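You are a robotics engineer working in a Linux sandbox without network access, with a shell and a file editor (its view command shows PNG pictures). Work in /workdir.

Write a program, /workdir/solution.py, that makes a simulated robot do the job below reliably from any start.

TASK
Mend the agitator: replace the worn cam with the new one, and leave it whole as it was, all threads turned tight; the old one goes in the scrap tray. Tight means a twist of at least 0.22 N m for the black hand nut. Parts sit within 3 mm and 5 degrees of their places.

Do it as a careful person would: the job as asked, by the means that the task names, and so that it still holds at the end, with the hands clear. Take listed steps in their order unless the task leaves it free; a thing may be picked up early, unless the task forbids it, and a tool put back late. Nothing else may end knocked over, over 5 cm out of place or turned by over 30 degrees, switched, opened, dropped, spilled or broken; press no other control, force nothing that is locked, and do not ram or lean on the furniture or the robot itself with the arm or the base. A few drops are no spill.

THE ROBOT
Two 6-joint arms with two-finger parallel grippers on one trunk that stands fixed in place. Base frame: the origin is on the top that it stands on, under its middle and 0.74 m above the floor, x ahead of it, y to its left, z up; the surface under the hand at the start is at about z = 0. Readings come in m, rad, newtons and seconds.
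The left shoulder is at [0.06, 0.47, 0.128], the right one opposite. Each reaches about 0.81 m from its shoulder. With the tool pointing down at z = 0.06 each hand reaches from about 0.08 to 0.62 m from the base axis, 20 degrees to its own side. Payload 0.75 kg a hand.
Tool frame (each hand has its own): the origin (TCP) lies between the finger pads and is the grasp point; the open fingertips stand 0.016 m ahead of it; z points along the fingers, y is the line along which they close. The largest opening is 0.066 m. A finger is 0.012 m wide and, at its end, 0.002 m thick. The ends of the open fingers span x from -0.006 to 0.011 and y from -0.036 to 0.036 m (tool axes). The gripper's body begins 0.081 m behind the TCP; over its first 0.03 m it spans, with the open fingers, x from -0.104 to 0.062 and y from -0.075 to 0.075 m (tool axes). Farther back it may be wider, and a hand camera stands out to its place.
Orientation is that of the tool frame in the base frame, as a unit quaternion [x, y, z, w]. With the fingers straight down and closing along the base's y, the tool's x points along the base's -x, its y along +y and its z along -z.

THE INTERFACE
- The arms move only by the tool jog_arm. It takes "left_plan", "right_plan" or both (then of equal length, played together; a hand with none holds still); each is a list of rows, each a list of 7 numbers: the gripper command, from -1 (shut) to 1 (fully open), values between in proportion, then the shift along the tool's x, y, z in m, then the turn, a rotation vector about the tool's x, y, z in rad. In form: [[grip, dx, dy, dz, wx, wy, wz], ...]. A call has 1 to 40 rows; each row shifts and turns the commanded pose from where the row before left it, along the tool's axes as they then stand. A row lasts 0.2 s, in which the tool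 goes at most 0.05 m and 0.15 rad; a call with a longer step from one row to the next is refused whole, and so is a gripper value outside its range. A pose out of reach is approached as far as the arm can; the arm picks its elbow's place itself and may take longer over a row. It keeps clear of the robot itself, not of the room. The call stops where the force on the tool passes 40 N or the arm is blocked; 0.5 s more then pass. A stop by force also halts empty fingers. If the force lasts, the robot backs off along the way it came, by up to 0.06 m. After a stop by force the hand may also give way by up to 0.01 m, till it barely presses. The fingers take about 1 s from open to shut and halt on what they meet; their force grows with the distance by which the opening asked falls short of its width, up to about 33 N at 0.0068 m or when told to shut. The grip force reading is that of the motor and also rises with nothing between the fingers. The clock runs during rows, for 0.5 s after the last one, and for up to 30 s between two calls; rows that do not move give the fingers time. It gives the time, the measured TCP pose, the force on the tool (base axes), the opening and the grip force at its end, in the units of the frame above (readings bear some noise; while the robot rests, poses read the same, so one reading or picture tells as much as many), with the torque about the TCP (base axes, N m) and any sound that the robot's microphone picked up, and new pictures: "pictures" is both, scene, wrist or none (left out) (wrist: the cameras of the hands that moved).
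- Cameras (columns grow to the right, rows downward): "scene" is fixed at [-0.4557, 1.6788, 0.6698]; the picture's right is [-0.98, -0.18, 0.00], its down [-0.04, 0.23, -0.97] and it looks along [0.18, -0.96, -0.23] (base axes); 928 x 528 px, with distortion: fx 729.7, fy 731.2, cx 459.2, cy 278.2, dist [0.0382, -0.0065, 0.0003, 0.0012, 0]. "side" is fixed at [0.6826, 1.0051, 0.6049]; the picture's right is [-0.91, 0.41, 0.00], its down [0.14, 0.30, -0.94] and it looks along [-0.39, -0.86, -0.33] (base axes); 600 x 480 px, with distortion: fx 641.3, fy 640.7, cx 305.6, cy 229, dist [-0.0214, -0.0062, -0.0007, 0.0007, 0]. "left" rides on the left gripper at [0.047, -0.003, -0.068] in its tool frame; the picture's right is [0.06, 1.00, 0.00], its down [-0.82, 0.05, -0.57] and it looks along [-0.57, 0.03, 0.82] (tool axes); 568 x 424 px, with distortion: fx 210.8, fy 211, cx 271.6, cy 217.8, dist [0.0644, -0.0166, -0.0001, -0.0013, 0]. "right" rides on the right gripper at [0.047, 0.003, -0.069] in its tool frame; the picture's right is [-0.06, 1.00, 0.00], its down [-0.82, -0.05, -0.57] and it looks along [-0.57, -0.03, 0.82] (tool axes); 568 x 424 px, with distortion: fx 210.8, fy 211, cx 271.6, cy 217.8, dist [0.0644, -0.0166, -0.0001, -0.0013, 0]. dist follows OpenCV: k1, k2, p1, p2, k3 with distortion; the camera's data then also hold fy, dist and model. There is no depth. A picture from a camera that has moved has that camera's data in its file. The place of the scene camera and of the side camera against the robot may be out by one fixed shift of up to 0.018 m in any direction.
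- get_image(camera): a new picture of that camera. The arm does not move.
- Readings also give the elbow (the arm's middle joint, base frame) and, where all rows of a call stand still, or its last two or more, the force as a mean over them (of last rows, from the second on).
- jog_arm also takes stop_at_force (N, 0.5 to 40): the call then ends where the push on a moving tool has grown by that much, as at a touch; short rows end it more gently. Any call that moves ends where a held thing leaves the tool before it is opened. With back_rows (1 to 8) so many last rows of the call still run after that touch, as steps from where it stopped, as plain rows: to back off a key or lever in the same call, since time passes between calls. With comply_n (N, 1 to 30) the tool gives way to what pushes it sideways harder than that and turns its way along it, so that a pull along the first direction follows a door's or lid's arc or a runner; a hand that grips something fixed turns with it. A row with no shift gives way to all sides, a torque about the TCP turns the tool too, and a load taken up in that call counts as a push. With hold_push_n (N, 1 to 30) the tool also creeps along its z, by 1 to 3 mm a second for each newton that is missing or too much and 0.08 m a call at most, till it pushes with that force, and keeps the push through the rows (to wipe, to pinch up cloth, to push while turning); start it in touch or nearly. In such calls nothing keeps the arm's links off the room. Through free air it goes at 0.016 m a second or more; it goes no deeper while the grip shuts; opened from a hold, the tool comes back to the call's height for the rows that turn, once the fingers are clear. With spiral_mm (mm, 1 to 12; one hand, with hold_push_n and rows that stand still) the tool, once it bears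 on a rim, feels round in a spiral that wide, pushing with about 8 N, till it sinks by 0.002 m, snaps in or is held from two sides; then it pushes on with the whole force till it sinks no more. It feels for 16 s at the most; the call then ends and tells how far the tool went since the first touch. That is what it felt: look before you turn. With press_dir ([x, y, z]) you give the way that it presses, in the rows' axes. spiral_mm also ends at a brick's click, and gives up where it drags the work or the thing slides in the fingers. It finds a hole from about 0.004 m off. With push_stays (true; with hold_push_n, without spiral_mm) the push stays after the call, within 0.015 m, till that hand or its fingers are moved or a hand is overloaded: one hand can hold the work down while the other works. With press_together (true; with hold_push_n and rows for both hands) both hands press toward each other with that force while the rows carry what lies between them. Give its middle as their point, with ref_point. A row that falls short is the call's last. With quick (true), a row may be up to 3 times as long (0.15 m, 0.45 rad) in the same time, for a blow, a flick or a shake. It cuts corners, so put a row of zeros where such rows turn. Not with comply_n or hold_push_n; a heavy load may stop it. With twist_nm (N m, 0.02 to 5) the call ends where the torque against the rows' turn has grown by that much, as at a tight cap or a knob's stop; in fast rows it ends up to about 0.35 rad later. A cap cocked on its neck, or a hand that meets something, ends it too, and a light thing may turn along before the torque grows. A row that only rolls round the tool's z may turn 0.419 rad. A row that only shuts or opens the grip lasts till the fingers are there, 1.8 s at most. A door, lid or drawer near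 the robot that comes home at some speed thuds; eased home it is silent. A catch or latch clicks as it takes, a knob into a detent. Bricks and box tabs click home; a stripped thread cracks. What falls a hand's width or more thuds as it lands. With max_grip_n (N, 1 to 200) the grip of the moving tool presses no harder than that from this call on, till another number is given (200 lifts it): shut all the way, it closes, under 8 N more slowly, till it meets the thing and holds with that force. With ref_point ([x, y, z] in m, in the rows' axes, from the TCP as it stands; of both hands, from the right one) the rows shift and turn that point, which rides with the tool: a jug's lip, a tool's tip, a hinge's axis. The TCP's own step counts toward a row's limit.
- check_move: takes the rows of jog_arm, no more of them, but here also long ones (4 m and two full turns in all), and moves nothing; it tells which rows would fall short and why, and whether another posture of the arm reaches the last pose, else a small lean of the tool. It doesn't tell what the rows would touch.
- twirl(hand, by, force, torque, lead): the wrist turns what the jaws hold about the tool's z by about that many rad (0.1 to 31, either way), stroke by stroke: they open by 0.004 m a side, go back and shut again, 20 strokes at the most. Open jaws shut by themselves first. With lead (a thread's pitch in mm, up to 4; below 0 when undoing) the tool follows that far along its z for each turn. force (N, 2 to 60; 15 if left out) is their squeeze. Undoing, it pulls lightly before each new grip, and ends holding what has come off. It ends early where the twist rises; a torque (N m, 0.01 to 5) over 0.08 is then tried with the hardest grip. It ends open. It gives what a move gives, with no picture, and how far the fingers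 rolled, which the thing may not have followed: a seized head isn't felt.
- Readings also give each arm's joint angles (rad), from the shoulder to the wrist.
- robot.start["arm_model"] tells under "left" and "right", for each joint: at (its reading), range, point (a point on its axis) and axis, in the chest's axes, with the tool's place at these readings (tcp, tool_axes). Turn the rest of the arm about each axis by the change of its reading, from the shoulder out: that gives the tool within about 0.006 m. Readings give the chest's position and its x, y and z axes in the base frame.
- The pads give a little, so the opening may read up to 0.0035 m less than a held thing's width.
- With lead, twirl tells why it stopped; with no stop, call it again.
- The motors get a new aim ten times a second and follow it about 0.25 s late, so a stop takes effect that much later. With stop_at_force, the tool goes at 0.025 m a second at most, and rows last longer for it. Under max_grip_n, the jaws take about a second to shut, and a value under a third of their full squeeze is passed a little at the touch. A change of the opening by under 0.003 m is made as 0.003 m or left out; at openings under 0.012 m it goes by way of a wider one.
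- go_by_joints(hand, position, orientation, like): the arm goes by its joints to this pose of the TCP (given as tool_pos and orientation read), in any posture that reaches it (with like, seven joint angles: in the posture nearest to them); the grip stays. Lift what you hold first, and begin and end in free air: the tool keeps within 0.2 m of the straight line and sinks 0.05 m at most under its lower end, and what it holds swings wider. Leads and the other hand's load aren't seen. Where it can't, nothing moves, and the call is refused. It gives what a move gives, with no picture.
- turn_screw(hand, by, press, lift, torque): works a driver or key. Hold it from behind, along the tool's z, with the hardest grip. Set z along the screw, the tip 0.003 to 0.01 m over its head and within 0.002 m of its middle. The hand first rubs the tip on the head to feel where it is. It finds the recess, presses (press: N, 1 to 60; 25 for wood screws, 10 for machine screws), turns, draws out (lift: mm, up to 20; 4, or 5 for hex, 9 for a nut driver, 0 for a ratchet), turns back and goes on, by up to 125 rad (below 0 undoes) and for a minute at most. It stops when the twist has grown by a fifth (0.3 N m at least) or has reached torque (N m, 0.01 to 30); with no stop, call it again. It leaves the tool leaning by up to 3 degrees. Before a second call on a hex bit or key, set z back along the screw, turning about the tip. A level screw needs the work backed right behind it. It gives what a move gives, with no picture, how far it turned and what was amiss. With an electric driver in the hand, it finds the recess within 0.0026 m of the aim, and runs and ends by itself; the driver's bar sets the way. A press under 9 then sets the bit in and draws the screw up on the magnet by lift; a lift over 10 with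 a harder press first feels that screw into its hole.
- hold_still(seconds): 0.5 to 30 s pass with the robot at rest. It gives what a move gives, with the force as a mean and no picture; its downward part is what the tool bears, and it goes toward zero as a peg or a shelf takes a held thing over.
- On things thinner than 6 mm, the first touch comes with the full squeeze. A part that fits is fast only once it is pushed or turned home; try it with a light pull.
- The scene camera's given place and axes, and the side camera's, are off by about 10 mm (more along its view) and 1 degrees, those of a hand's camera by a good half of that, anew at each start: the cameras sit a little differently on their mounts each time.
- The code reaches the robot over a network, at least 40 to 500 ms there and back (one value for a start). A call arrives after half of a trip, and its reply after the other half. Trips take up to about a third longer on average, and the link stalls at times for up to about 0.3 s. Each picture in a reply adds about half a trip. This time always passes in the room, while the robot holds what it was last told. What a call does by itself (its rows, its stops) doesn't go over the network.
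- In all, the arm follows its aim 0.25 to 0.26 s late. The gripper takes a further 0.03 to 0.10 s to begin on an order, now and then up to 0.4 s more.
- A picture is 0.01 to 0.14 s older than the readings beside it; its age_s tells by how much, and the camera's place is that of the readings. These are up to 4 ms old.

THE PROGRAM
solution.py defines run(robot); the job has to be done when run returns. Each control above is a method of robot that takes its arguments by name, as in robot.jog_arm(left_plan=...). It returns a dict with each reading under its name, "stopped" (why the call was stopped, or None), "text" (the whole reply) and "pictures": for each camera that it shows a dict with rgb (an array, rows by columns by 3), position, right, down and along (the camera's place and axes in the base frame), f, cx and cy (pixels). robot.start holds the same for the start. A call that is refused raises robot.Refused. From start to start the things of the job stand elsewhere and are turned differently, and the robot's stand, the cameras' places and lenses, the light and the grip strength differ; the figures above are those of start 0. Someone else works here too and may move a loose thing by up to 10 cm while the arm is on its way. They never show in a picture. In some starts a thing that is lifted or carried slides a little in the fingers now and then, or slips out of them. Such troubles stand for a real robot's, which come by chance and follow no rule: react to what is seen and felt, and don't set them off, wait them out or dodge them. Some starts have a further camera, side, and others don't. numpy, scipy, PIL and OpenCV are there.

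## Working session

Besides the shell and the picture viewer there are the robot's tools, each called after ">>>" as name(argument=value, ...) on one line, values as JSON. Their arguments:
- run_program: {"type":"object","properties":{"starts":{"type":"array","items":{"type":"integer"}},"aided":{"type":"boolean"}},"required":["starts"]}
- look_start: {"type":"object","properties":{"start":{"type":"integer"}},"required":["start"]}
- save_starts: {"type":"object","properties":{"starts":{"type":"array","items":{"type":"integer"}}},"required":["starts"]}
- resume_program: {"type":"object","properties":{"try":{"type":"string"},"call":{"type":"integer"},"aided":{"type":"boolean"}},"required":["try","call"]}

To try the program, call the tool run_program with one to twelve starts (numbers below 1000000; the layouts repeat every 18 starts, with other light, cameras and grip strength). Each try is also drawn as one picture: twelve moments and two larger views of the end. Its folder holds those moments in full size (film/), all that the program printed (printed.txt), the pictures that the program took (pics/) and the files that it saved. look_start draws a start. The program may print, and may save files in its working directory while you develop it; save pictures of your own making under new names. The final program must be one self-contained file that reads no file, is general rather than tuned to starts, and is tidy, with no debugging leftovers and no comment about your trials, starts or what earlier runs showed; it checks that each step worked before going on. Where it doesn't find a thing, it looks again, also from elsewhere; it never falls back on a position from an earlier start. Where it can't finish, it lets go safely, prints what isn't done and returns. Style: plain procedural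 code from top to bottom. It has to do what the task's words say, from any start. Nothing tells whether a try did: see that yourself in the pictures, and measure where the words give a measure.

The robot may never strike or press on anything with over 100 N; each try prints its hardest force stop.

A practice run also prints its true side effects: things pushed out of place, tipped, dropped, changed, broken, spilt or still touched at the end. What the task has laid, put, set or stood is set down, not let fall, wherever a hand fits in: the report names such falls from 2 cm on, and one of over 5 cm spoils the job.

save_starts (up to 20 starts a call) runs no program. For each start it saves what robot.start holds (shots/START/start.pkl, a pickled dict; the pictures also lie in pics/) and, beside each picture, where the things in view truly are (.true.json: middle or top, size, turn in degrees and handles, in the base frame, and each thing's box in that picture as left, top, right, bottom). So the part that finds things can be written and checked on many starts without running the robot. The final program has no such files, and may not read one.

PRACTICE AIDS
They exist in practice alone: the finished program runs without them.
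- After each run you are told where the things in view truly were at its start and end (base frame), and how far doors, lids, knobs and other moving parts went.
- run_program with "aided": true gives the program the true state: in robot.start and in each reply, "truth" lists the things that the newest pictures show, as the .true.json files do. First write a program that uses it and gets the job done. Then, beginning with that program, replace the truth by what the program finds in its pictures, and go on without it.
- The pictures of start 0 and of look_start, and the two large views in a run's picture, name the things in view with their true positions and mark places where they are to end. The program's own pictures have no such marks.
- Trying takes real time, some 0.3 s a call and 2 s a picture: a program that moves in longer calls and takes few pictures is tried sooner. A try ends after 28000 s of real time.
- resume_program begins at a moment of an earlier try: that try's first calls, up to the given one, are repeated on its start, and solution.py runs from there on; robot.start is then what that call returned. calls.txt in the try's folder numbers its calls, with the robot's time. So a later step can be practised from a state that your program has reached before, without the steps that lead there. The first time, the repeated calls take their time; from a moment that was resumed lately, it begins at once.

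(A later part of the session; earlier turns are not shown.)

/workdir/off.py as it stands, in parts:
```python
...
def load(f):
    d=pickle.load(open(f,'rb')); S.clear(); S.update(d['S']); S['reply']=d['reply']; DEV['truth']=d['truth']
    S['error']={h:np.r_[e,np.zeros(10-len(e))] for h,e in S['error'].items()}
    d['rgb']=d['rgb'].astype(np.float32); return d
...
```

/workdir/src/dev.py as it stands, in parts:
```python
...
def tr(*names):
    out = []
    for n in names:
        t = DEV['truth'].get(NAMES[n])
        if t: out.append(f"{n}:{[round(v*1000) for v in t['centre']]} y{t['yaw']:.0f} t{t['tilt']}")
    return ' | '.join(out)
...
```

```bash
cd /workdir && cat src/a_base.py
```

```text
"""Mend the agitator: strip it down to the worn cam, fit the new cam and build it up again.

Everything is measured with the hand cameras. Their mounts are found from the outline of the
fingers, and the joints' errors from a few views of the agitator. Lengths are in metres.
"""
import re

import cv2
import numpy as np
from scipy.ndimage import binary_fill_holes, map_coordinates
from scipy.optimize import least_squares
from scipy.spatial.transform import Rotation

HANDS = ('left', 'right')
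OTHER = {'left': 'right', 'right': 'left'}
SIDE = {'left': 1.0, 'right': -1.0}
UP = np.array([0.0, 0.0, 1.0])
DOWN = np.diag([-1.0, 1.0, -1.0])
OPENING = 0.066

# Three straight edges of a finger's outline, as pairs of points in tool axes, for a shut hand.
FINGER_EDGES = np.array([[[8.80, 2.41, 15.5], [17.00, 20.46, -25.6]],
                         [[6.99, -0.16, 17.0], [-5.44, 0.30, 16.8]],
                         [[-2.21, 0.29, 14.0], [-25.31, 6.71, -48.9]]]) / 1000

# Round things as (radius, foot, top, bore), at their heights in the whole agitator.
DISC = (0.09, 0.0, 0.0033, 0.0)
AUGER = (0.026, 0.055, 0.125, 0.0)
POST = (0.0117, 0.125, 0.155, 0.0)
POST_TOP = (0.0096, 0.155, 0.157, 0.0)
THREAD = (0.004, 0.157, 0.176, 0.0)
PIN = (0.0031, 0.176, 0.191, 0.0)
PARTS = {
    'worn cam': (0.021, 0.125, 0.147, 0.0121),
    'new cam': (0.021, 0.125, 0.147, 0.0121),
    'ring': (0.024, 0.147, 0.159, 0.0121),
    'nut': (0.017, 0.159, 0.180, 0.0041),
    'cap': (0.028, 0.181, 0.221, 0.0255),
}
# A dog of the new cam: how far it reaches out, by the angle from its middle.
DOG_SHAPE = (np.radians([-18.5, -4.2, 6.9, 14.8, 18.2]), [0.021, 0.0233, 0.0267, 0.0261, 0.021])
DOG_RADIUS = 0.026
DOG_TOP = 0.019
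CAP_HOLE = (0.0033, 0.012)
STUD_TOP = 0.192
PITCH = 0.00125
TIGHT = 0.45
TRAY_FLOOR = 0.005
CREAM = np.array([192.0, 186.0, 170.0])
MAP_STEP = 0.003
TRIES = 8

S = {}


class Trouble(Exception):
    """A step did not work."""


# ---------------------------------------------------------------- small geometry

def rot(vector):
    return Rotation.from_rotvec(vector).as_matrix()


def rotvec(matrix):
    return Rotation.from_matrix(matrix).as_rotvec()


def unit(v):
    v = np.asarray(v, float)
    return v / np.maximum(np.linalg.norm(v, axis=-1, keepdims=True), 1e-12)


def wrap(angle, period=2 * np.pi):
    return (angle + period / 2) % period - period / 2


def heading(angle):
    return np.array([np.cos(angle), np.sin(angle), 0.0])


def at_height(point, z):
    return np.array([point[0], point[1], z])


def turn_between(a, b):
    """The smallest rotation that takes direction a to direction b."""
    axis = np.cross(a, b)
    return rot(unit(axis) * np.arctan2(np.linalg.norm(axis), np.dot(a, b)))


def joined(edges):
    return tuple(np.vstack(column) for column in zip(*edges))


def only(edge, keep):
    return tuple(column[keep] for column in edge)


def tool_axes(yaw, tilt=0.0):
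    """Fingers down, camera looking toward yaw; tilt swings the fingers out that way."""
    return rot(UP * yaw) @ rot([0.0, -tilt, 0.0]) @ DOWN


def yaw_of(axes):
    return np.arctan2(-axes[0, 1], axes[1, 1])


# ---------------------------------------------------------------- the arms

def shoulder(hand):
    return np.array(S['model'][hand]['point'][1]) + S['chest']


def bearing(hand, point):
    d = np.asarray(point)[:2] - shoulder(hand)[:2]
    return np.arctan2(d[1], d[0])


def reach_to(hand, points):
    return np.linalg.norm(np.asarray(points)[..., :2] - shoulder(hand)[:2], axis=-1)


def forward(hand, q):
    """Tool position, tool axes and Jacobian at the six joint angles q."""
    model = S['model'][hand]
    turn, origin, axes, points = np.eye(3), np.zeros(3), [], []
    for angle, i in zip(q, (0, 1, 3, 4, 5, 6)):
        axis, point = turn @ unit(model['axis'][i]), turn @ model['point'][i] + origin
        step = rot(axis * (angle - model['at'][i]))
        turn, origin = step @ turn, step @ (origin - point) + point
        axes.append(axis)
        points.append(point)
    tcp = turn @ model['tcp'] + origin
    axes = np.array(axes)
    jacobian = np.vstack([np.cross(axes, tcp - np.array(points)).T, axes.T])
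    return tcp + S['chest'], turn @ np.array(model['tool_axes']).T, jacobian


def joints(hand):
    return np.delete(S['reply'][hand + '_joint angles'], 2)


def inverse(hand, position, axes):
    """The joint angles for a pose, with the forearm the usual way up."""
    q = joints(hand)
    for _ in range(30):
        p, R, J = forward(hand, q)
        miss = np.r_[position - p, rotvec(axes @ R.T)]
        if np.linalg.norm(miss) < 2e-4:
            break
        step = J.T @ np.linalg.solve(J @ J.T + 1e-4 * np.eye(6), miss)
        q = q + step * min(1.0, 0.3 / np.abs(step).max())
        q[2] = max(q[2], 0.3)
    if np.cos(q[3]) < 0:
        q[3:] = q[3] + np.pi, -q[4], q[5] + np.pi
    return wrap(q)


def arm_error(jacobian, error):
    """Shift and turn from the read pose to the true one: joint offsets, sag, and the hand's length and skew."""
    offsets = error[:6].copy()
    offsets[1] += error[6] * (jacobian[2, 1] + 0.5)
    offsets[2] += error[7] * (jacobian[2, 2] + 0.3)
    motion = jacobian @ offsets
    pitch, ahead = jacobian[3:, 4], jacobian[3:, 5]
    return motion[:3] + error[8] * ahead, rot(motion[3:] + error[9] * np.cross(pitch, ahead))


def read_pose(hand):
    reply = S['reply']
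    return np.array(reply[hand + '_tool_pos']), Rotation.from_quat(reply[hand + '_orientation']).as_matrix()


def pose(hand):
    """Where the tool truly is."""
    p, R = read_pose(hand)
    offset, turn = arm_error(forward(hand, joints(hand))[2], S['error'][hand])
    return p + offset, turn @ R


def as_read(hand, position, axes):
    """What the readings will say when the tool is truly at this pose."""
    p, R = position, axes
    for _ in range(2):
        offset, turn = arm_error(forward(hand, inverse(hand, p, R))[2], S['error'][hand])
        p, R = position - offset, turn.T @ axes
    return p, R


def stretch(hand, position, axes):
    """Distance from the shoulder to the wrist; the arm is straight at 0.606."""
    return np.linalg.norm(position - 0.2 * axes[:, 2] - shoulder(hand))


def tilt_to_reach(hand, position, yaw):
    for tilt in np.radians(np.arange(0, 60, 2)):
        if stretch(hand, position, tool_axes(yaw, tilt)) < 0.583:
            break
    return tilt


def call(name, **arguments):
    """Use a control of the robot, keep its readings, and listen for the cap snapping in or popping out."""
    try:
        reply = getattr(S['robot'], name)(**arguments)
    except S['robot'].Refused as refusal:
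        raise Trouble(f'the robot refused a move: {refusal}')
    if 'left_tool_pos' in reply:
        S['reply'] = reply
    for sound in re.findall('snap|click|pop', ' '.join(re.findall('heard.*', reply['text']))):
        S['snapped'] = sound != 'pop'
    dev_call(name, arguments, reply)  # dev
    return reply


def jog(hand, rows, **options):
    """Play rows of shift and turn; raises Trouble if a part is lost or the arm is stopped unasked."""
    rows = [[S['grip'][hand]] + [float(v) for v in row] for row in rows]
    for i in range(0, len(rows), 40):
        reply = call('jog_arm', **{hand + '_plan': rows[i:i + 40]}, **options)
        held = S['held'].get(hand)
        if held and (grip_width(hand) < held['width'] - 0.008 or 'left the' in (reply['stopped'] or '')):
            S['place'][held['name']] = at_height(pose(hand)[0], 0.0)
            del S['held'][hand]
            raise Trouble(f"the {held['name']} slipped out of the fingers")
        if reply['stopped'] and not options:
            raise Trouble(f"the {hand} arm was stopped: {reply['stopped']}")
        if reply['stopped']:
            break
    return reply


def rows_between(start, end, step=0.03, least=1):
    (p0, R0), (p1, R1) = start, end
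    turn = rotvec(R0.T @ R1)
    n = int(max(least, np.ceil(np.linalg.norm(p1 - p0) / step), np.ceil(np.linalg.norm(turn) / 0.14)))
    return [np.r_[(R0 @ rot(turn * i / n)).T @ (p1 - p0), turn] / n for i in range(n)]


def move(hand, *poses, step=0.03, **options):
    """Go through true poses in straight lines."""
    rows, last = [], read_pose(hand)
    for position, axes in poses:
        aim = as_read(hand, np.asarray(position, float), axes)
        rows += rows_between(last, aim, step)
        last = aim
    return jog(hand, rows, **options)


def swing(hand, position, axes):
    """Go to a true pose by the joints, as is needed where the wrist passes through its straight posture."""
    p, R = as_read(hand, position, axes)
    like = np.array(S['reply'][hand + '_joint angles']) * [1, 1, 1, 1, 0, 0, 0]
    reply = call('go_by_joints', hand=hand, position=p.tolist(), like=like.tolist(),
                 orientation=Rotation.from_matrix(R).as_quat().tolist())
    if reply['stopped']:
        raise Trouble(f"the {hand} arm was stopped: {reply['stopped']}")


def gets_down_to(hand, position, axes):
    """Whether the arm can come down to a true pose, with some room to spare, without meeting its own foot."""
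    spare = 0.008 * (UP + heading(bearing(hand, position)))
    (p0, R0), (p, R) = read_pose(hand), as_read(hand, position - spare, axes)
    above = at_height(p, max(p0[2], p[2] + 0.05))
    rows = [np.r_[(above - p0) @ R0, rotvec(R0.T @ R)], np.r_[(p - above) @ R, 0, 0, 0]]
    plan = [[S['grip'][hand], *row.tolist()] for row in rows]
    return 'fall short' not in call('check_move', **{hand + '_plan': plan})['text']


def shift(hand, vector, step=0.02, **options):
    p, R = pose(hand)
    return move(hand, (p + vector, R), step=step, **options)


def settle(hand, position, axes):
    """Come to a true pose in spite of the joints' friction.

    Each try backs off upward and returns with the remaining error added, so that every joint
    arrives from the side that going further down needs.
    """
    for tries in range(3):
        p, R = pose(hand)
        miss, turn = position - p, rotvec(axes @ R.T)
        note('     settle', miss * 1e3, np.degrees(turn))  # dev
        if tries and np.linalg.norm(miss * [1, 1, 0.4]) < 0.0012 and np.linalg.norm(turn) < 0.018:
            return
        q = joints(hand)
        p0, R0, J = forward(hand, q)
        away = J.T @ np.linalg.solve(J @ J.T + 1e-4 * np.eye(6), np.r_[0.012 * UP, 0, 0, 0])
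        away = np.copysign(np.maximum(np.abs(away), [0.016, 0.04, 0.05, 0.02, 0.0, 0.03]),
                           away + [0.006, 0.0, -0.02, 0.008, 0.0, 0.012])
        away[2] += max(0.0, 0.008 - J[2] @ away) / J[2, 2]
        away[4] = -(J[3:, :3] @ away[:3]) @ J[3:, 4]
        p1, R1, _ = forward(hand, q + away)
        end = p0 + miss, rot(turn) @ R0
        near = end[0] + 0.25 * (p1 - p0), rot(0.25 * rotvec(R1 @ R0.T)) @ end[1]
        far = p1 + miss, rot(turn) @ R1
        rows = rows_between((p0, R0), far, least=2) + rows_between(far, near, least=2)
        jog(hand, rows + rows_between(near, end, least=2) + [np.zeros(6)])


def set_grip(hand, width, force=None):
    """Open the fingers to a width, or shut them (width 0) with a force."""
    S['grip'][hand] = float(np.clip(2 * width / OPENING - 1, -1, 1))
    options = {} if force is None else {'max_grip_n': force}
    jog(hand, [np.zeros(6)], **options)
    return grip_width(hand)


def grip_width(hand):
    return S['reply'][hand + '_grip_width']


# ---------------------------------------------------------------- the hand cameras

def project(pic, points):
    X = (points - pic['eye']) @ pic['axes']
    depth = np.maximum(X[..., 2], 1e-4)
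    x, y = X[..., 0] / depth, X[..., 1] / depth
    k1, k2, p1, p2, k3 = pic['dist']
    r2 = np.minimum(x * x + y * y, 3.6)
    k = 1 + r2 * (k1 + r2 * (k2 + r2 * k3))
    return np.stack([pic['f'] * (x * k + 2 * p1 * x * y + p2 * (r2 + 2 * x * x)) + pic['cx'],
                     pic['fy'] * (y * k + p1 * (r2 + 2 * y * y) + 2 * p2 * x * y) + pic['cy']], -1)


def rays(pic, pixels):
    pixels = np.asarray(pixels, float)
    x = xd = (pixels[..., 0] - pic['cx']) / pic['f']
    y = yd = (pixels[..., 1] - pic['cy']) / pic['fy']
    k1, k2, p1, p2, k3 = pic['dist']
    for _ in range(8):
        r2 = np.minimum(x * x + y * y, 3.6)
        k = 1 + r2 * (k1 + r2 * (k2 + r2 * k3))
        x, y = (xd - 2 * p1 * x * y - p2 * (r2 + 2 * x * x)) / k, (yd - p1 * (r2 + 2 * y * y) - 2 * p2 * x * y) / k
    return unit(np.stack([x, y, np.ones_like(x)], -1) @ pic['axes'].T)


def on_plane(pic, pixels, z):
    d = rays(pic, pixels)
    return pic['eye'] + d * (z - pic['eye'][2]) / np.minimum(d[..., 2:], -1e-3)


def given_camera(raw):
    u, _, vt = np.linalg.svd(np.array([raw['right'], raw['down'], raw['along']]).T)
    return np.array(raw['position']), u @ vt


def aim_picture(pic, error=None):
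    """Set the picture's true tool and camera pose from the readings and the calibration."""
    hand = pic['hand']
    offset, turn = arm_error(pic['jacobian'], S['error'][hand] if error is None else error)
    p, R = pic['read'][0] + offset, turn @ pic['read'][1]
    pic['tool'] = p, R
    pic['eye'], pic['axes'] = p + R @ S['mount'][hand][0], R @ S['mount'][hand][1]
    return pic


def take_in(hand, raw):
    eye, axes = given_camera(raw)
    offset, turn = S['given mount'][hand]
    R = axes @ turn.T
    pic = {key: raw[key] for key in ('f', 'cx', 'cy')}
    pic.update(hand=hand, fy=raw.get('fy', raw['f']), dist=raw.get('dist', np.zeros(5)),
               rgb=(raw['rgb'] * S['balance'][hand]).astype(np.float32), width=grip_width(hand),
               read=(eye - R @ offset, R), jacobian=forward(hand, joints(hand))[2])
    return aim_picture(pic)


def photo(hand):
    return take_in(hand, call('get_image', camera=hand)['pictures'][hand])


def in_tool_axes(pic, camera):
    return dict(pic, eye=camera[0], axes=camera[1])


def finger_edge(width, edge, side, shares):
    a, b = FINGER_EDGES[edge]
    return (a + np.outer(shares, b - a) + [0, width / 2, 0]) * [1, side, 1]


def finger_mask(pic):
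    """True where the hand's own fingers hide the view."""
    if 'fingers' not in pic:
        rows, columns = pic['rgb'].shape[:2]
        view = in_tool_axes(pic, S['mount'][pic['hand']])
        mask = np.zeros((rows, columns), np.uint8)
        for side in (-1, 1):
            rim = np.vstack([finger_edge(pic['width'], 0, side, np.linspace(1, 0, 6)),
                             finger_edge(pic['width'], 2, side, np.linspace(0, 1.15, 8))])
            rim = project(view, rim)
            far = columns / 2 + side * columns
            corners = [[rim[-1, 0], 2 * rows], [far, 2 * rows], [far, rim[0, 1] - 10]]
            cv2.fillPoly(mask, [np.vstack([rim, corners]).round().astype(np.int32)], 1)
        pic['fingers'] = cv2.dilate(mask, np.ones((7, 7))) > 0
    return pic['fingers']


def edge_normals(pic, points, tangents, outward):
    pixels = project(pic, points)
    t = unit(project(pic, points + 1e-4 * tangents) - pixels)
    normals = np.stack([t[:, 1], -t[:, 0]], 1)
    inward = ((project(pic, points + 1e-4 * outward) - pixels) * normals).sum(1) < 0
    return pixels, np.where(inward[:, None], -normals, normals)


def find_edges(image, pixels, normals, reach):
    """Along each normal, where a grey image falls or a colour image changes most, and by how much."""
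    s = np.arange(-reach - 1, reach + 1.01, 0.5)
    t = np.stack([-normals[:, 1], normals[:, 0]], 1)
    profile = 0
    for offset in (-1, 0, 1):
        P = (pixels + offset * t)[:, None] + s[None, :, None] * normals[:, None]
        profile = profile + sample(image, P) / 3
    fall, s = profile[:, :-4] - profile[:, 4:], s[2:-2]
    if image.ndim == 3:
        fall = np.linalg.norm(fall, axis=2) * 8 / np.sqrt(profile.mean((1, 2)) + 10)[:, None]
    k = np.clip(np.argmax(fall * (1 - 0.3 * (s / reach) ** 2), 1), 1, len(s) - 2)
    a, b, c = (fall[np.arange(len(k)), k + j] for j in (-1, 0, 1))
    place = s[k] + 0.5 * np.clip(0.5 * (a - c) / np.minimum(a - 2 * b + c, -1e-6), -1, 1)
    return pixels + place[:, None] * normals, b


def sample(image, pixels):
    if image.ndim == 3:
        return np.stack([sample(image[..., i], pixels) for i in range(3)], -1)
    return map_coordinates(image, [pixels[..., 1], pixels[..., 0]], order=1, mode='nearest')


def inside(pic, pixels, margin=3):
    rows, columns = pic['rgb'].shape[:2]
    return ((pixels >= margin) & (pixels <= np.array([columns, rows]) - 1 - margin)).all(-1)


def lookup(image, pixels):
    ij = np.clip(np.round(pixels), 0, np.array(image.shape[1::-1]) - 1).astype(int)
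    return image[ij[..., 1], ij[..., 0]]


def finger_outline(width):
    """Points on the fingers' outline, with its direction and the way out of the finger."""
    pieces = []
    for side in (-1, 1):
        for edge, shares in enumerate(((0.08, 1, 22), (0.25, 0.75, 5), (0.05, 1, 30))):
            X = finger_edge(width, edge, side, np.linspace(*shares))
            pieces.append((X, 0 * X + unit(X[-1] - X[0]), 0 * X + ([1, 0, 0.3] if edge == 0 else [0, -side, 0])))
    return joined(pieces)


def calibrate_mount(hand, pics):
    """Find where the camera truly sits on the hand from the outline of the open fingers."""
    offset, turn = S['given mount'][hand]
    darkness = [-100 * np.log(pic['rgb'].mean(2) + 15) for pic in pics]
    spread = np.array([0.005, 0.005, 0.006, 0.008, 0.008, 0.008])
    points, tangents, outward = finger_outline(OPENING)

    def view(x):
        return in_tool_axes(pics[0], (offset + x[:3], rot(x[3:]) @ turn))

    def misfit(x):
        return np.r_[((project(view(x), X) - found) * normals).sum(1), 0.3 * x / spread]

    always_dark = cv2.blur(np.min(darkness, 0), (3, 3))
    grid = np.mgrid[-24:25:2, -24:25:2, -30:31:3].reshape(3, -1, 1).transpose(1, 2, 0) / 1000
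    within, without = (lookup(always_dark, project(view(np.zeros(6)), (points + depth * outward)[::2] - grid))
                       for depth in (-0.0015, 0.0015))
    x = np.r_[grid[np.argmax(np.minimum(within - without, 80).sum(1)), 0], 0, 0, 0]
    for reach in (12, 8, 4, 2):
        pixels, across = edge_normals(view(x), points, tangents, outward)
        seen = []
        for image in darkness:
            edges, strength = find_edges(image, pixels, across, reach)
            seen.append(only((points, edges, across), (strength > 25) & inside(pics[0], edges)))
        X, found, normals = joined(seen)
        fit = least_squares(misfit, x, loss='cauchy', f_scale=max(0.3, reach / 6), x_scale=spread)
        x = fit.x
    note('mount', hand, x[:3] * 1e3, np.degrees(x[3:]), np.median(np.abs(fit.fun)), len(X) / len(pics))  # dev
    if np.median(np.abs(fit.fun)) > 0.5 or len(X) < 65 * len(pics):
        return False
    S['mount'][hand] = view(x)['eye'], view(x)['axes']
    return True


def begin(robot):
    start = robot.start
    S.clear()
    S.update(robot=robot, reply=start, model=start['arm_model'], chest=np.array(start['chest position']))
    S.update({key: {} for key in ('grip', 'error', 'given mount', 'mount', 'balance', 'held', 'stack', 'place')})
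    for hand in HANDS:
        p, R = read_pose(hand)
        eye, axes = given_camera(start['pictures'][hand])
        S['grip'][hand] = S['balance'][hand] = 1.0
        S['error'][hand] = np.zeros(10)
        S['given mount'][hand] = S['mount'][hand] = R.T @ (eye - p), R.T @ axes
```

```bash
cd /workdir && ls runs/063_start188 | grep -v '^p[0-9]' | head -50; ls runs/063_start188 | grep '^p8' | tr '\n' ' '; awk '$1>=805' runs/063_start188/dbg.txt | cut -c1-220 | tail -90
```

```text
calls.txt
dbg.txt
film
film.png
pics
printed.txt
solution.py
state_139.pkl
state_200.pkl
state_24.pkl
state_264.pkl
state_340.pkl
state_414.pkl
state_521.pkl
state_68.pkl
state_803.pkl
trouble_1011.pkl
trouble_171.pkl
trouble_555.pkl
trouble_826.pkl
trouble_849.pkl
trouble_875.pkl
trouble_901.pkl
trouble_927.pkl
trouble_955.pkl
trouble_983.pkl
[970 1197s]      creep 215.3 [-0.5  -0.47] lag 0.0 [-1.09 -0.4 ] Fz -3.900
[971 1198s]      creep 226.8 [-0.51  0.24] lag 0.0 [-1.82 -0.75] Fz -4.200
[972 1198s]      creep 237.1 [-0.78 -0.91] lag 0.0 [-1.81 -0.75] Fz -3.000
[973 1199s]      creep 239.9 [-0.98 -0.63] lag 0.0 [-1.97 -0.72] Fz -4.200
[977 1203s] spots [[ 127. -296.    0.]
 [ -29. -293.    0.]]
[978 1203s] leave cap [ 0.   -0.77] [-0.01  0.    1.  ]
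[981 1210s]    >> jog_arm {'stop_at_force': 4} ["stopped in row 2 (right hand): the force on the tool changed by as much as was asked; the commanded pose now lies on the row's line, as far along as the tool got"]
[981 1210s] set down 23.953
[982 1211s]    >> jog_arm {'stop_at_force': 4} ["stopped in row 3 (right hand): the force on the tool changed by as much as was asked; the commanded pose now lies on the row's line, as far along as the tool got"]
[982 1211s] set down 23.941
[983 1212s]    >> jog_arm {'stop_at_force': 4} ["stopped in row 2 (right hand): the force on the tool changed by as much as was asked; the commanded pose now lies on the row's line, as far along as the tool got"]
[983 1212s] set down 23.941
[983 1212s] TROUBLE mount right cap something is in the way of the cap
[984 1213s]      creep 46.5 [-4.83 -0.02] lag 0.0 [1.46 0.44] Fz -3.300
[985 1214s]      creep 58.6 [-1.5 -0.4] lag 0.0 [0.61 0.29] Fz -4.200
[986 1215s]      creep 70.6 [-1.06 -0.31] lag 0.0 [0.45 0.34] Fz -3.600
[987 1216s]      creep 82.2 [-0.85 -0.3 ] lag 0.0 [0.2  0.32] Fz -2.800
[988 1217s]      creep 93.3 [-0.38 -0.49] lag 0.0 [-0.05  0.29] Fz -3.300
[989 1218s]      creep 105.7 [-1.59 -0.82] lag 0.0 [-0.21  0.33] Fz -2.900
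[990 1218s]      creep 116.9 [0.04 0.31] lag 0.0 [-0.85  0.04] Fz -3.000
[991 1219s]      creep 128.9 [-0.21 -1.08] lag 0.0 [-0.84  0.04] Fz -2.300
[992 1220s]      creep 140.5 [ 0.1  -1.01] lag 0.0 [-0.84  0.05] Fz -2.900
[993 1221s]      creep 152.1 [-1.36 -0.09] lag 0.0 [-0.67 -0.4 ] Fz -3.400
[994 1222s]      creep 163.6 [-0.64 -0.06] lag 0.0 [-0.61 -0.49] Fz -3.500
[995 1223s]      creep 175.5 [-0.49 -0.24] lag 0.0 [-0.77 -0.46] Fz -3.800
[996 1224s]      creep 187.6 [-0.67 -0.41] lag 0.0 [-1.03 -0.48] Fz -2.900
[997 1225s]      creep 200.2 [ 0.09 -0.46] lag 0.0 [-1.44 -0.49] Fz -3.200
[998 1226s]      creep 211.8 [ 0.74 -0.4 ] lag 0.0 [-1.6  -0.45] Fz -3.600
[999 1227s]      creep 224.2 [-0.27 -0.68] lag 0.0 [-1.44 -0.49] Fz -3.300
[1000 1228s]      creep 236.7 [-1.1   0.32] lag 0.0 [-1.6  -0.87] Fz -3.400
[1001 1229s]      creep 240.6 [-0.71 -0.03] lag 0.0 [-1.76 -0.84] Fz -4.000
[1005 1232s] spots [[ 127. -302.    0.]
 [ -29. -299.    0.]]
[1006 1232s] leave cap [ 0.   -0.77] [-0.01  0.    1.  ]
[1009 1239s]    >> jog_arm {'stop_at_force': 4} ["stopped in row 2 (right hand): the force on the tool changed by as much as was asked; the commanded pose now lies on the row's line, as far along as the tool got"]
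[1009 1239s] set down 25.741
[1010 1240s]    >> jog_arm {'stop_at_force': 4} ["stopped in row 3 (right hand): the force on the tool changed by as much as was asked; the commanded pose now lies on the row's line, as far along as the tool got"]
[1010 1240s] set down 24.898
[1011 1241s]    >> jog_arm {'stop_at_force': 4} ["stopped in row 3 (right hand): the force on the tool changed by as much as was asked; the commanded pose now lies on the row's line, as far along as the tool got"]
[1011 1241s] set down 24.797
[1011 1241s] TROUBLE mount right cap something is in the way of the cap
[1011 1241s] GAVE UP Traceback (most recent call last):
  File "solution.py", line 1921, in run
    work()
    ~~~~^^
  File "solution.py", line 1899, in work
    attempt(step, hand, name)
    ~~~~~~~^^^^^^^^^^^^^^^^^^
  File "solution.py", line 1865, in attempt
    recover(hand, name, keep_hold=tries < 3)
    ~~~~~~~^^^^^^^^^^^^^^^^^^^^^^^^^^^^^^^^^
  File "solution.py", line 1844, in recover
    get_clear(hand)
    ~~~~~~~~~^^^^^^
  File "solution.py", line 1837, in get_clear
    set_down(hand, S['spots'] or free_spots(hand))
    ~~~~~~~~^^^^^^^^^^^^^^^^^^^^^^^^^^^^^^^^^^^^^^
  File "solution.py", line 1404, in set_down
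    raise Trouble(f'something is in the way of the {name}')
<run_path>.Trouble: something is in the way of the cap
[1012 1242s]      creep 47.6 [-6.26  0.  ] lag 0.0 [1.23 0.59] Fz -3.900
[1013 1243s]      creep 58.9 [-2.12 -0.25] lag 0.0 [0.41 0.61] Fz -2.600
[1014 1244s]      creep 71.1 [-1.3   0.41] lag 0.0 [-0.29  0.44] Fz -3.100
[1015 1245s]      creep 83.3 [-0.99 -0.38] lag 0.0 [-0.29  0.44] Fz -3.700
[1016 1246s]      creep 95.2 [-0.95 -1.96] lag 0.0 [-0.72  0.71] Fz -3.200
[1017 1247s]      creep 106.8 [ 0.14 -1.  ] lag 0.0 [-0.7   0.46] Fz -3.700
[1018 1248s]      creep 119.8 [0.32 0.38] lag 0.0 [-0.8  -0.02] Fz -3.200
[1019 1249s]      creep 131.5 [-1.31 -0.16] lag 0.0 [-0.95  0.01] Fz -3.400
[1020 1250s]      creep 143.8 [-0.83 -0.5 ] lag 0.0 [-1.11  0.06] Fz -3.400
[1021 1251s]      creep 154.6 [ 0.25 -0.48] lag 0.0 [-1.3  -0.07] Fz -3.800
[1022 1252s]      creep 166.3 [-0.3  -0.72] lag 0.0 [-1.3  -0.07] Fz -2.700
[1023 1253s]      creep 177.7 [-0.26  0.66] lag 0.0 [-1.12 -0.35] Fz -3.600
[1024 1254s]      creep 190.2 [-0.68 -0.02] lag 0.0 [-1.11 -0.36] Fz -3.200
[1025 1255s]      creep 202.1 [-0.24 -1.18] lag 0.0 [-1.64 -0.16] Fz -3.500
[1026 1256s]      creep 214.9 [-0.11 -0.54] lag 0.0 [-1.87 -0.45] Fz -3.300
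[1027 1256s]      creep 227.4 [-0.72 -0.31] lag 0.0 [-1.8  -0.53] Fz -4.900
[1028 1257s]      creep 237.6 [-0.95 -0.66] lag 0.0 [-2.12 -0.47] Fz -4.100
[1029 1258s]      creep 238.8 [-0.43  0.69] lag 1.0 [-2.19 -0.78] Fz -3.300
[1033 1262s] spots [[ 127. -296.    0.]
 [ -29. -296.    0.]]
[1034 1262s] leave cap [ 0.   -0.77] [-0.01  0.    1.  ]
[1037 1268s]    >> jog_arm {'stop_at_force': 4} ["stopped in row 2 (right hand): the force on the tool changed by as much as was asked; the commanded pose now lies on the row's line, as far along as the tool got"]
[1037 1268s] set down 24.202
[1038 1270s]    >> jog_arm {'stop_at_force': 4} ["stopped in row 3 (right hand): the force on the tool changed by as much as was asked; the commanded pose now lies on the row's line, as far along as the tool got"]
[1038 1270s] set down 24.089
[1039 1271s]    >> jog_arm {'stop_at_force': 4} ["stopped in row 2 (right hand): the force on the tool changed by as much as was asked; the commanded pose now lies on the row's line, as far along as the tool got"]
[1039 1271s] set down 24.089
[1040 1272s] eased left [200.21 -59.12 101.56] z [ 14.87 -55.26] yaw -74.958 F [-1.4, 2.9, 4.9] Tz 0.250 w 46.200 31.400 
[1041 1274s] opened left [200.31 -59.13 101.57] z [ 14.86 -55.24] yaw -74.960 F [-0.5, -0.6, 1.1] Tz 0.010 w 65.900 0.000 base:[200, -56, 96] y-103 t0 | scrap:[260, -335, 15] y-83 t0
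```

```bash
cd /workdir && grep -v creep runs/063_start188/dbg.txt | awk -F'[][ ]' '$2>=803 && $2<=850' | cut -c1-240; ls runs/063_start188/*.pkl | grep '/p' | tail -14; cat off.py; ls runs/063_start188/pics | tail -16
```

```text
[803 1020s] ===== mount right cap
[805 1023s] spots [[ 130. -257.    0.]
[809 1028s] see cap (array([  90.51, -173.91,   20.6 ]), array([ 0.  , -0.01,  1.  ]), np.float64(0.86), 93, array([ 63.43,  95.87, 122.12], dtype=float32)) cap:[97, -175, 20] y-92 t0
[811 1029s] see cap (array([  91.14, -173.25,   18.41]), array([-0., -0.,  1.]), np.float64(0.92), 99, array([48.69, 73.69, 92.86], dtype=float32)) cap:[97, -175, 20] y-92 t0
[813 1032s]      settle [ 0.39 -0.   -2.13] [-0.36  0.18 -0.09]
[814 1034s]      settle [ 1.78 -0.56  1.1 ] [ 0.04 -0.06  0.07]
[815 1036s]      settle [-0.08 -0.06 -0.69] [ 0.1  -0.17 -0.09]
[816 1036s] see cap (array([  91.69, -173.94,   19.93]), array([-0., -0.,  1.]), np.float64(0.93), 100, array([44.65, 69.6 , 91.34], dtype=float32)) cap:[97, -175, 20] y-92 t0
[824 1044s] shut right [  92.15 -174.27   24.83] z [-0.49 -0.73] yaw 84.341 F [0.3, 0.8, 6.0] Tz 0.060 w 53.000 33.100 cap:[97, -175, 20] y-93 t0 | base:[200, -56, 96] y-102 t0
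[826 1046s] TROUBLE mount right cap the cap does not lie well in the fingers
[844 1065s] leave cap [ 0.   -0.77] [-0.01  0.    1.  ]
[847 1070s]    >> jog_arm {'stop_at_force': 4} ["stopped in row 2 (right hand): the force on the tool changed by as much as was asked; the commanded pose now lies on the row's line, as far along as the tool got"]
[847 1070s] set down 26.252
[848 1071s]    >> jog_arm {'stop_at_force': 4} ["stopped in row 3 (right hand): the force on the tool changed by as much as was asked; the commanded pose now lies on the row's line, as far along as the tool got"]
[848 1071s] set down 25.783
[849 1073s]    >> jog_arm {'stop_at_force': 4} ["stopped in row 2 (right hand): the force on the tool changed by as much as was asked; the commanded pose now lies on the row's line, as far along as the tool got"]
[849 1073s] set down 25.771
[849 1073s] TROUBLE mount right cap something is in the way of the cap
runs/063_start188/p112.pkl
runs/063_start188/p113.pkl
runs/063_start188/p114.pkl
runs/063_start188/p115.pkl
runs/063_start188/p116.pkl
runs/063_start188/p117.pkl
runs/063_start188/p118.pkl
runs/063_start188/p119.pkl
runs/063_start188/p120.pkl
runs/063_start188/p121.pkl
runs/063_start188/p122.pkl
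runs/063_start188/p123.pkl
runs/063_start188/p124.pkl
runs/063_start188/p125.pkl
import glob,sys,os
src=''.join(open(f).read() for f in sorted(glob.glob('/workdir/src/[a-y]_*.py')))+open('/workdir/src/dev.py').read()
exec(compile(src,'src','exec'))
DEV['offline']=True
from montage import montage
def load(f):
    d=pickle.load(open(f,'rb')); S.clear(); S.update(d['S']); S['reply']=d['reply']; DEV['truth']=d['truth']
    S['error']={h:np.r_[e,np.zeros(10-len(e))] for h,e in S['error'].items()}
    d['rgb']=d['rgb'].astype(np.float32); return d
def draw(pic,sets,scale=3,box=None,half=90):
    im=cv2.resize(np.clip(pic['rgb'],0,255).astype(np.uint8)[...,::-1],None,fx=scale,fy=scale,interpolation=cv2.INTER_CUBIC).copy()
    cols=[(0,0,255),(0,255,0),(255,255,0),(0,255,255),(255,0,255)]
    for k,px in enumerate(sets):
        for u,v in px: cv2.circle(im,(int((u+.5)*scale*4),int((v+.5)*scale*4)),5,cols[k%5],-1,cv2.LINE_AA,2)
    if box is not None:
        im=cv2.copyMakeBorder(im,*(4*[half*scale]),cv2.BORDER_CONSTANT)
        u,v=(np.clip(box,0,[567,423])*scale).astype(int); im=im[v:v+2*half*scale,u:u+2*half*scale]
    return im
830_right.json
830_right.png
860_right.json
860_right.png
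863_right.json
863_right.png
865_right.json
865_right.png
867_right.json
867_right.png
869_right.json
869_right.png
874_right.json
874_right.png
884_right.json
884_right.png
```

```bash
cd /workdir && cat > t42.py <<'E'
exec(open('off.py').read())
ims=[]
for n in range(112,126):
    d=load(f'runs/063_start188/p{n:03d}.pkl')
    print(n,d['calls'],d['hand'],tr('cap'), d['tool'][0]*1e3, d['width'])
    if d['calls']>=816 and len(ims)<4: ims.append(np.clip(d['rgb'],0,255).astype(np.uint8)[...,::-1])
cv2.imwrite('m.png',np.vstack([np.hstack(ims[:2]),np.hstack(ims[2:4])]))
E
python3 t42.py; cat src/c_survey.py
```

```text
112 766 right cap:[97, -175, 20] y-92 t0 [ 166.64 -128.95  171.43] 0.065
113 769 right cap:[97, -175, 20] y-92 t0 [187.16 -70.3  251.67] 0.065
114 773 right cap:[97, -175, 20] y-92 t0 [193.27 -54.16 224.65] 0.065
115 802 right cap:[97, -175, 20] y-92 t0 [192.28 -55.23 225.73] 0.0654
116 805 right cap:[97, -175, 20] y-92 t0 [  43.78 -284.79  295.85] 0.0654
117 807 right cap:[97, -175, 20] y-92 t0 [183.65 -69.22 252.49] 0.0654
118 809 right cap:[97, -175, 20] y-92 t0 [  91.46 -188.21  260.33] 0.0654
119 811 right cap:[97, -175, 20] y-92 t0 [  82.37 -236.52  234.78] 0.0654
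120 816 right cap:[97, -175, 20] y-92 t0 [  90.6  -172.95   69.13] 0.0654
121 826 right cap:[96, -180, 52] y-96 t12 [  90.33 -179.71   86.42] 0.0523
122 949 right cap:[54, -279, 267] y-86 t0 [  47.47 -280.7   297.4 ] 0.0523
123 977 right cap:[51, -283, 264] y-86 t0 [  44.74 -284.24  293.69] 0.0523
124 1005 right cap:[53, -283, 263] y-86 t4 [  46.37 -282.96  295.05] 0.0523
125 1033 right cap:[49, -283, 267] y-86 t1 [  42.65 -283.44  295.98] 0.0523
# ---------------------------------------------------------------- looking round

def rest_pose(hand):
    position = np.array([0.2, 0.35 * SIDE[hand], 0.28])
    return position, tool_axes(bearing(hand, position))


def view_pose(hand, point, distance, z, tilt=0.0):
    """A pose that looks at a point from a distance before it, on the line from the shoulder."""
    yaw = bearing(hand, point)
    distance = min(distance, reach_to(hand, point) - 0.13)
    position = at_height(point, z) - distance * heading(yaw)
    return position, tool_axes(yaw, max(tilt, tilt_to_reach(hand, position, yaw)))


def go_to_rest(hand):
    p = pose(hand)[0]
    z = max(p[2], 0.24)
    if joints(hand)[4] < 0.4 or abs(joints(hand)[3]) > 1.5:
        swing(hand, *rest_pose(hand))
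    else:
        move(hand, view_pose(hand, p, 0.0, z), view_pose(hand, p, np.clip(reach_to(hand, p) - 0.25, 0, 0.12), z),
             rest_pose(hand))


def calibrate_colour(hand, views):
    """Balance the camera's colours on the cream plastic of the agitator."""
    colours = []
    for pic, fit in views:
        X = np.vstack([circle(0.075, 0.004, 36)[0]] + [circle(AUGER[0], z, 24)[0] for z in (0.07, 0.09, 0.11)])
        X = X[~hidden((pic['eye'] - fit['position']) @ fit['axes'], X, stack_solids(PARTS), -0.002)]
        X = X @ fit['axes'].T + fit['position']
        colours.append(sample(pic['rgb'], project(pic, X[in_view(pic, X)])))
    colours = np.vstack(colours)
    dimmer = colours[colours.max(1) <= np.median(colours.max(1))]
    tint = np.median(dimmer / dimmer.mean(1, keepdims=True), 0)
    S['balance'][hand] = CREAM / (tint * np.median(colours.mean(1)))


def look_for_agitator(hand, pics):
    for x, y in ((0.22, 0.0), (0.22, -0.12), (0.22, 0.12), (0.34, 0.0), (0.14, 0.0)):
        move(hand, view_pose(hand, (x, y), 0.22, 0.3, np.radians(15)))
        pics.append(photo(hand))
        if calibrate_mount(hand, pics[-3:]):
            fit = find_agitator(aim_picture(pics[-1]))
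            if fit:
                return at_height(axis_at(fit, 0.2), 0.0)
    raise Trouble('the agitator was not found')


def calibrate(hand):
    """Calibrate one arm and its camera on a few views of the whole agitator."""
    S['error'][hand] = np.zeros(10)
    pics, views = [take_in(hand, S['robot'].start['pictures'][hand])], []
    place = look_for_agitator(hand, pics)
    for distance, z, tilt in ((0.18, 0.27, 0), (0.2, 0.15, 30), (0.11, 0.23, 10), (0.05, 0.275, 0)):
        move(hand, view_pose(hand, place, distance, z, np.radians(tilt)))
        pics.append(photo(hand))
        calibrate_mount(hand, pics[-6:])
        fit = find_agitator(aim_picture(pics[-1]), place)
        if fit is None:
            raise Trouble('the agitator was lost from view')
        views.append((pics[-1], fit))
        place, worst = calibrate_arm(hand, views)
        if worst > 1.3:
            raise Trouble('the views of the agitator disagree')
    calibrate_colour(hand, views)
    S['stack'][hand] = upright(place)


def look_at_stack(hand):
    """Find the agitator's axis afresh, from wider off if it is not where it was."""
    near = S['stack'][hand]['position']
    for distance, z, span in ((0.02, 0.25, 0.03), (0.12, 0.27, 0.13), (0.02, 0.28, 0.13), (0.2, 0.28, 0.2)):
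        move(hand, view_pose(hand, near, distance, z))
        fit = find_stack(photo(hand), S['on'], near, span)
        if fit:
            S['stack'][hand] = fit
            return fit
    raise Trouble('the agitator was not seen with the parts that it should carry')


def table_map(pic, centre, z, cover=None):
    """Points of a level plane, and where it shows bare table or something dark and colourless."""
    points, colours, seen = plan_view(pic, at_height(centre, z), 0.24, MAP_STEP, cover=cover)
    logs = np.log(cv2.blur(colours, (3, 3)) + 8)
    if seen.mean() < 0.1:
        raise Trouble('the table is out of view')
    warm = seen & (logs[..., 0] - logs[..., 2] > 0.2)
    change = logs - np.median(logs[warm if warm.mean() > 0.03 else seen], 0)
    light = change.mean(2)
    tint = np.linalg.norm(change - light[..., None], axis=2)
    return points, seen & (tint < 0.17) & (np.abs(light) < 0.55), seen & (tint > 0.12) & (light < -0.3)


def room_in(mask):
    """How far each point of a map is from the edge of the mask."""
    return cv2.distanceTransform(np.pad(mask, 1).astype(np.uint8), cv2.DIST_L2, 5)[1:-1, 1:-1] * MAP_STEP


def free_spots(hand):
    """Places on the bare table with room for a part and for the hand: near the agitator, off the arm's foot."""
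    spots = []
    for x, y, least in ((0.04, 0.23, 0.06), (0.28, 0.42, 0.06), (0.08, 0.25, 0.05), (0.3, 0.3, 0.05)):
        centre = np.array([x, y * SIDE[hand], 0.0])
        move(hand, view_pose(hand, centre, 0.05, 0.3))
        points, bare, _ = table_map(photo(hand), centre, 0.0)
        way = np.linalg.norm(points - S['stack'][hand]['position'], axis=2)
        reach = reach_to(hand, points)
        good = ((room_in(bare) > least) & (way > 0.16) & (np.linalg.norm(points, axis=2) > 0.18)
                & (reach > 0.17) & (reach < 0.42) & (points[..., 0] > -0.03))
        while good.any() and len(spots) < 3:
            spots.append(points[good][np.argmin((way + 3 * np.maximum(0.22 - reach, 0))[good])])
            good &= np.linalg.norm(points - spots[-1], axis=2) > 0.07
        if spots:
            note('spots', np.array(spots) * 1e3)  # dev
            return spots
    raise Trouble('there is no free place on the table')


def tray_in(pic, near):
    """The middle of the scrap tray's floor: the deepest point of a dark patch of the tray's width."""
    points, bare, dark = table_map(pic, near, 0.02)
    dark = cv2.morphologyEx(dark.astype(np.uint8), cv2.MORPH_CLOSE, np.ones((5, 5)))
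    room = room_in(binary_fill_holes(dark))
    room[np.linalg.norm(points - S['stack'][pic['hand']]['position'], axis=2) < 0.12] = 0
    for _, _, patch in blobs(room > 0.045, 1):
        deepest = room[patch].max()
        centre = points[patch & (room > deepest - 0.004)].mean(0)
        away = np.linalg.norm(points - centre, axis=2)
        if deepest < 0.075 and bare[np.abs(away - 0.105) < 0.01].mean() > 0.25 and dark[away < 0.05].mean() > 0.5:
            return at_height(centre, TRAY_FLOOR)
    return None


def look_for_tray(hand):
    for x, y in ((0.26, 0.27), (0.16, 0.25), (0.36, 0.22), (0.32, 0.4)):
        centre = np.array([x, y * SIDE[hand], 0.0])
        move(hand, view_pose(hand, centre, 0.08, 0.3))
        tray = tray_in(photo(hand), centre)
        if tray is not None:
            note('tray', tray * 1e3, tr('scrap'))  # dev
            return tray
    raise Trouble('the scrap tray was not found')


def crowding(pic, fit):
    """What lies close beside a part, as a complex number: its size tells how much, half its angle which way."""
    points, bare, _ = table_map(pic, middle_of(fit), 0.0)
    way = (points - middle_of(fit)) @ [1, 1j, 0]
    beside = (np.abs(way) > 0.034) & (np.abs(way) < 0.05)
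    return np.mean((in_view(pic, points[beside], fit) & ~bare[beside]) * np.exp(2j * np.angle(way[beside])))


def see_part(hand, name, near, span, find=find_part):
    """Look from where the hand is for a part that stands about."""
    pic = photo(hand)
    fit = find(pic, name, near, span)
    note('see', name, fit and (middle_of(fit) * 1e3, fit['axes'][:, 2], round(fit['share'], 2), fit['count'], fit['colour']), tr(name))  # dev
    return fit and dict(fit, dogs=dog_angle(pic, fit), pic=pic)


def look_for_part(hand, name, find=find_part):
    """Find a part where it was last seen, else on this hand's side of the table. Two views have to agree."""
    foot = S['stack'][hand]['position']
    places = [S['place'][name]] if name in S['place'] else []
    places += [np.array([x, y * SIDE[hand], 0.0]) for x, y in ((0.25, 0.28), (0.08, 0.22), (0.3, 0.42), (0.02, 0.33))]
    places += [foot + [x, y * SIDE[hand], 0.0] for x, y in ((0.0, 0.14), (0.12, 0.1), (-0.1, 0.06), (0.0, -0.08))]
    for near in places:
        move(hand, view_pose(hand, near, 0.02, 0.26))
        first = see_part(hand, name, at_height(near, 0.0), 0.16, find)
        if first:
            move(hand, view_pose(hand, middle_of(first), 0.06, 0.235))
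            fit = see_part(hand, name, at_height(middle_of(first), 0.0), 0.04, find)
            if fit and np.linalg.norm((middle_of(fit) - middle_of(first))[:2]) < 0.012:
                S['place'][name] = at_height(middle_of(fit), 0.0)
                return fit
    raise Trouble(f'the {name} was not found')
```

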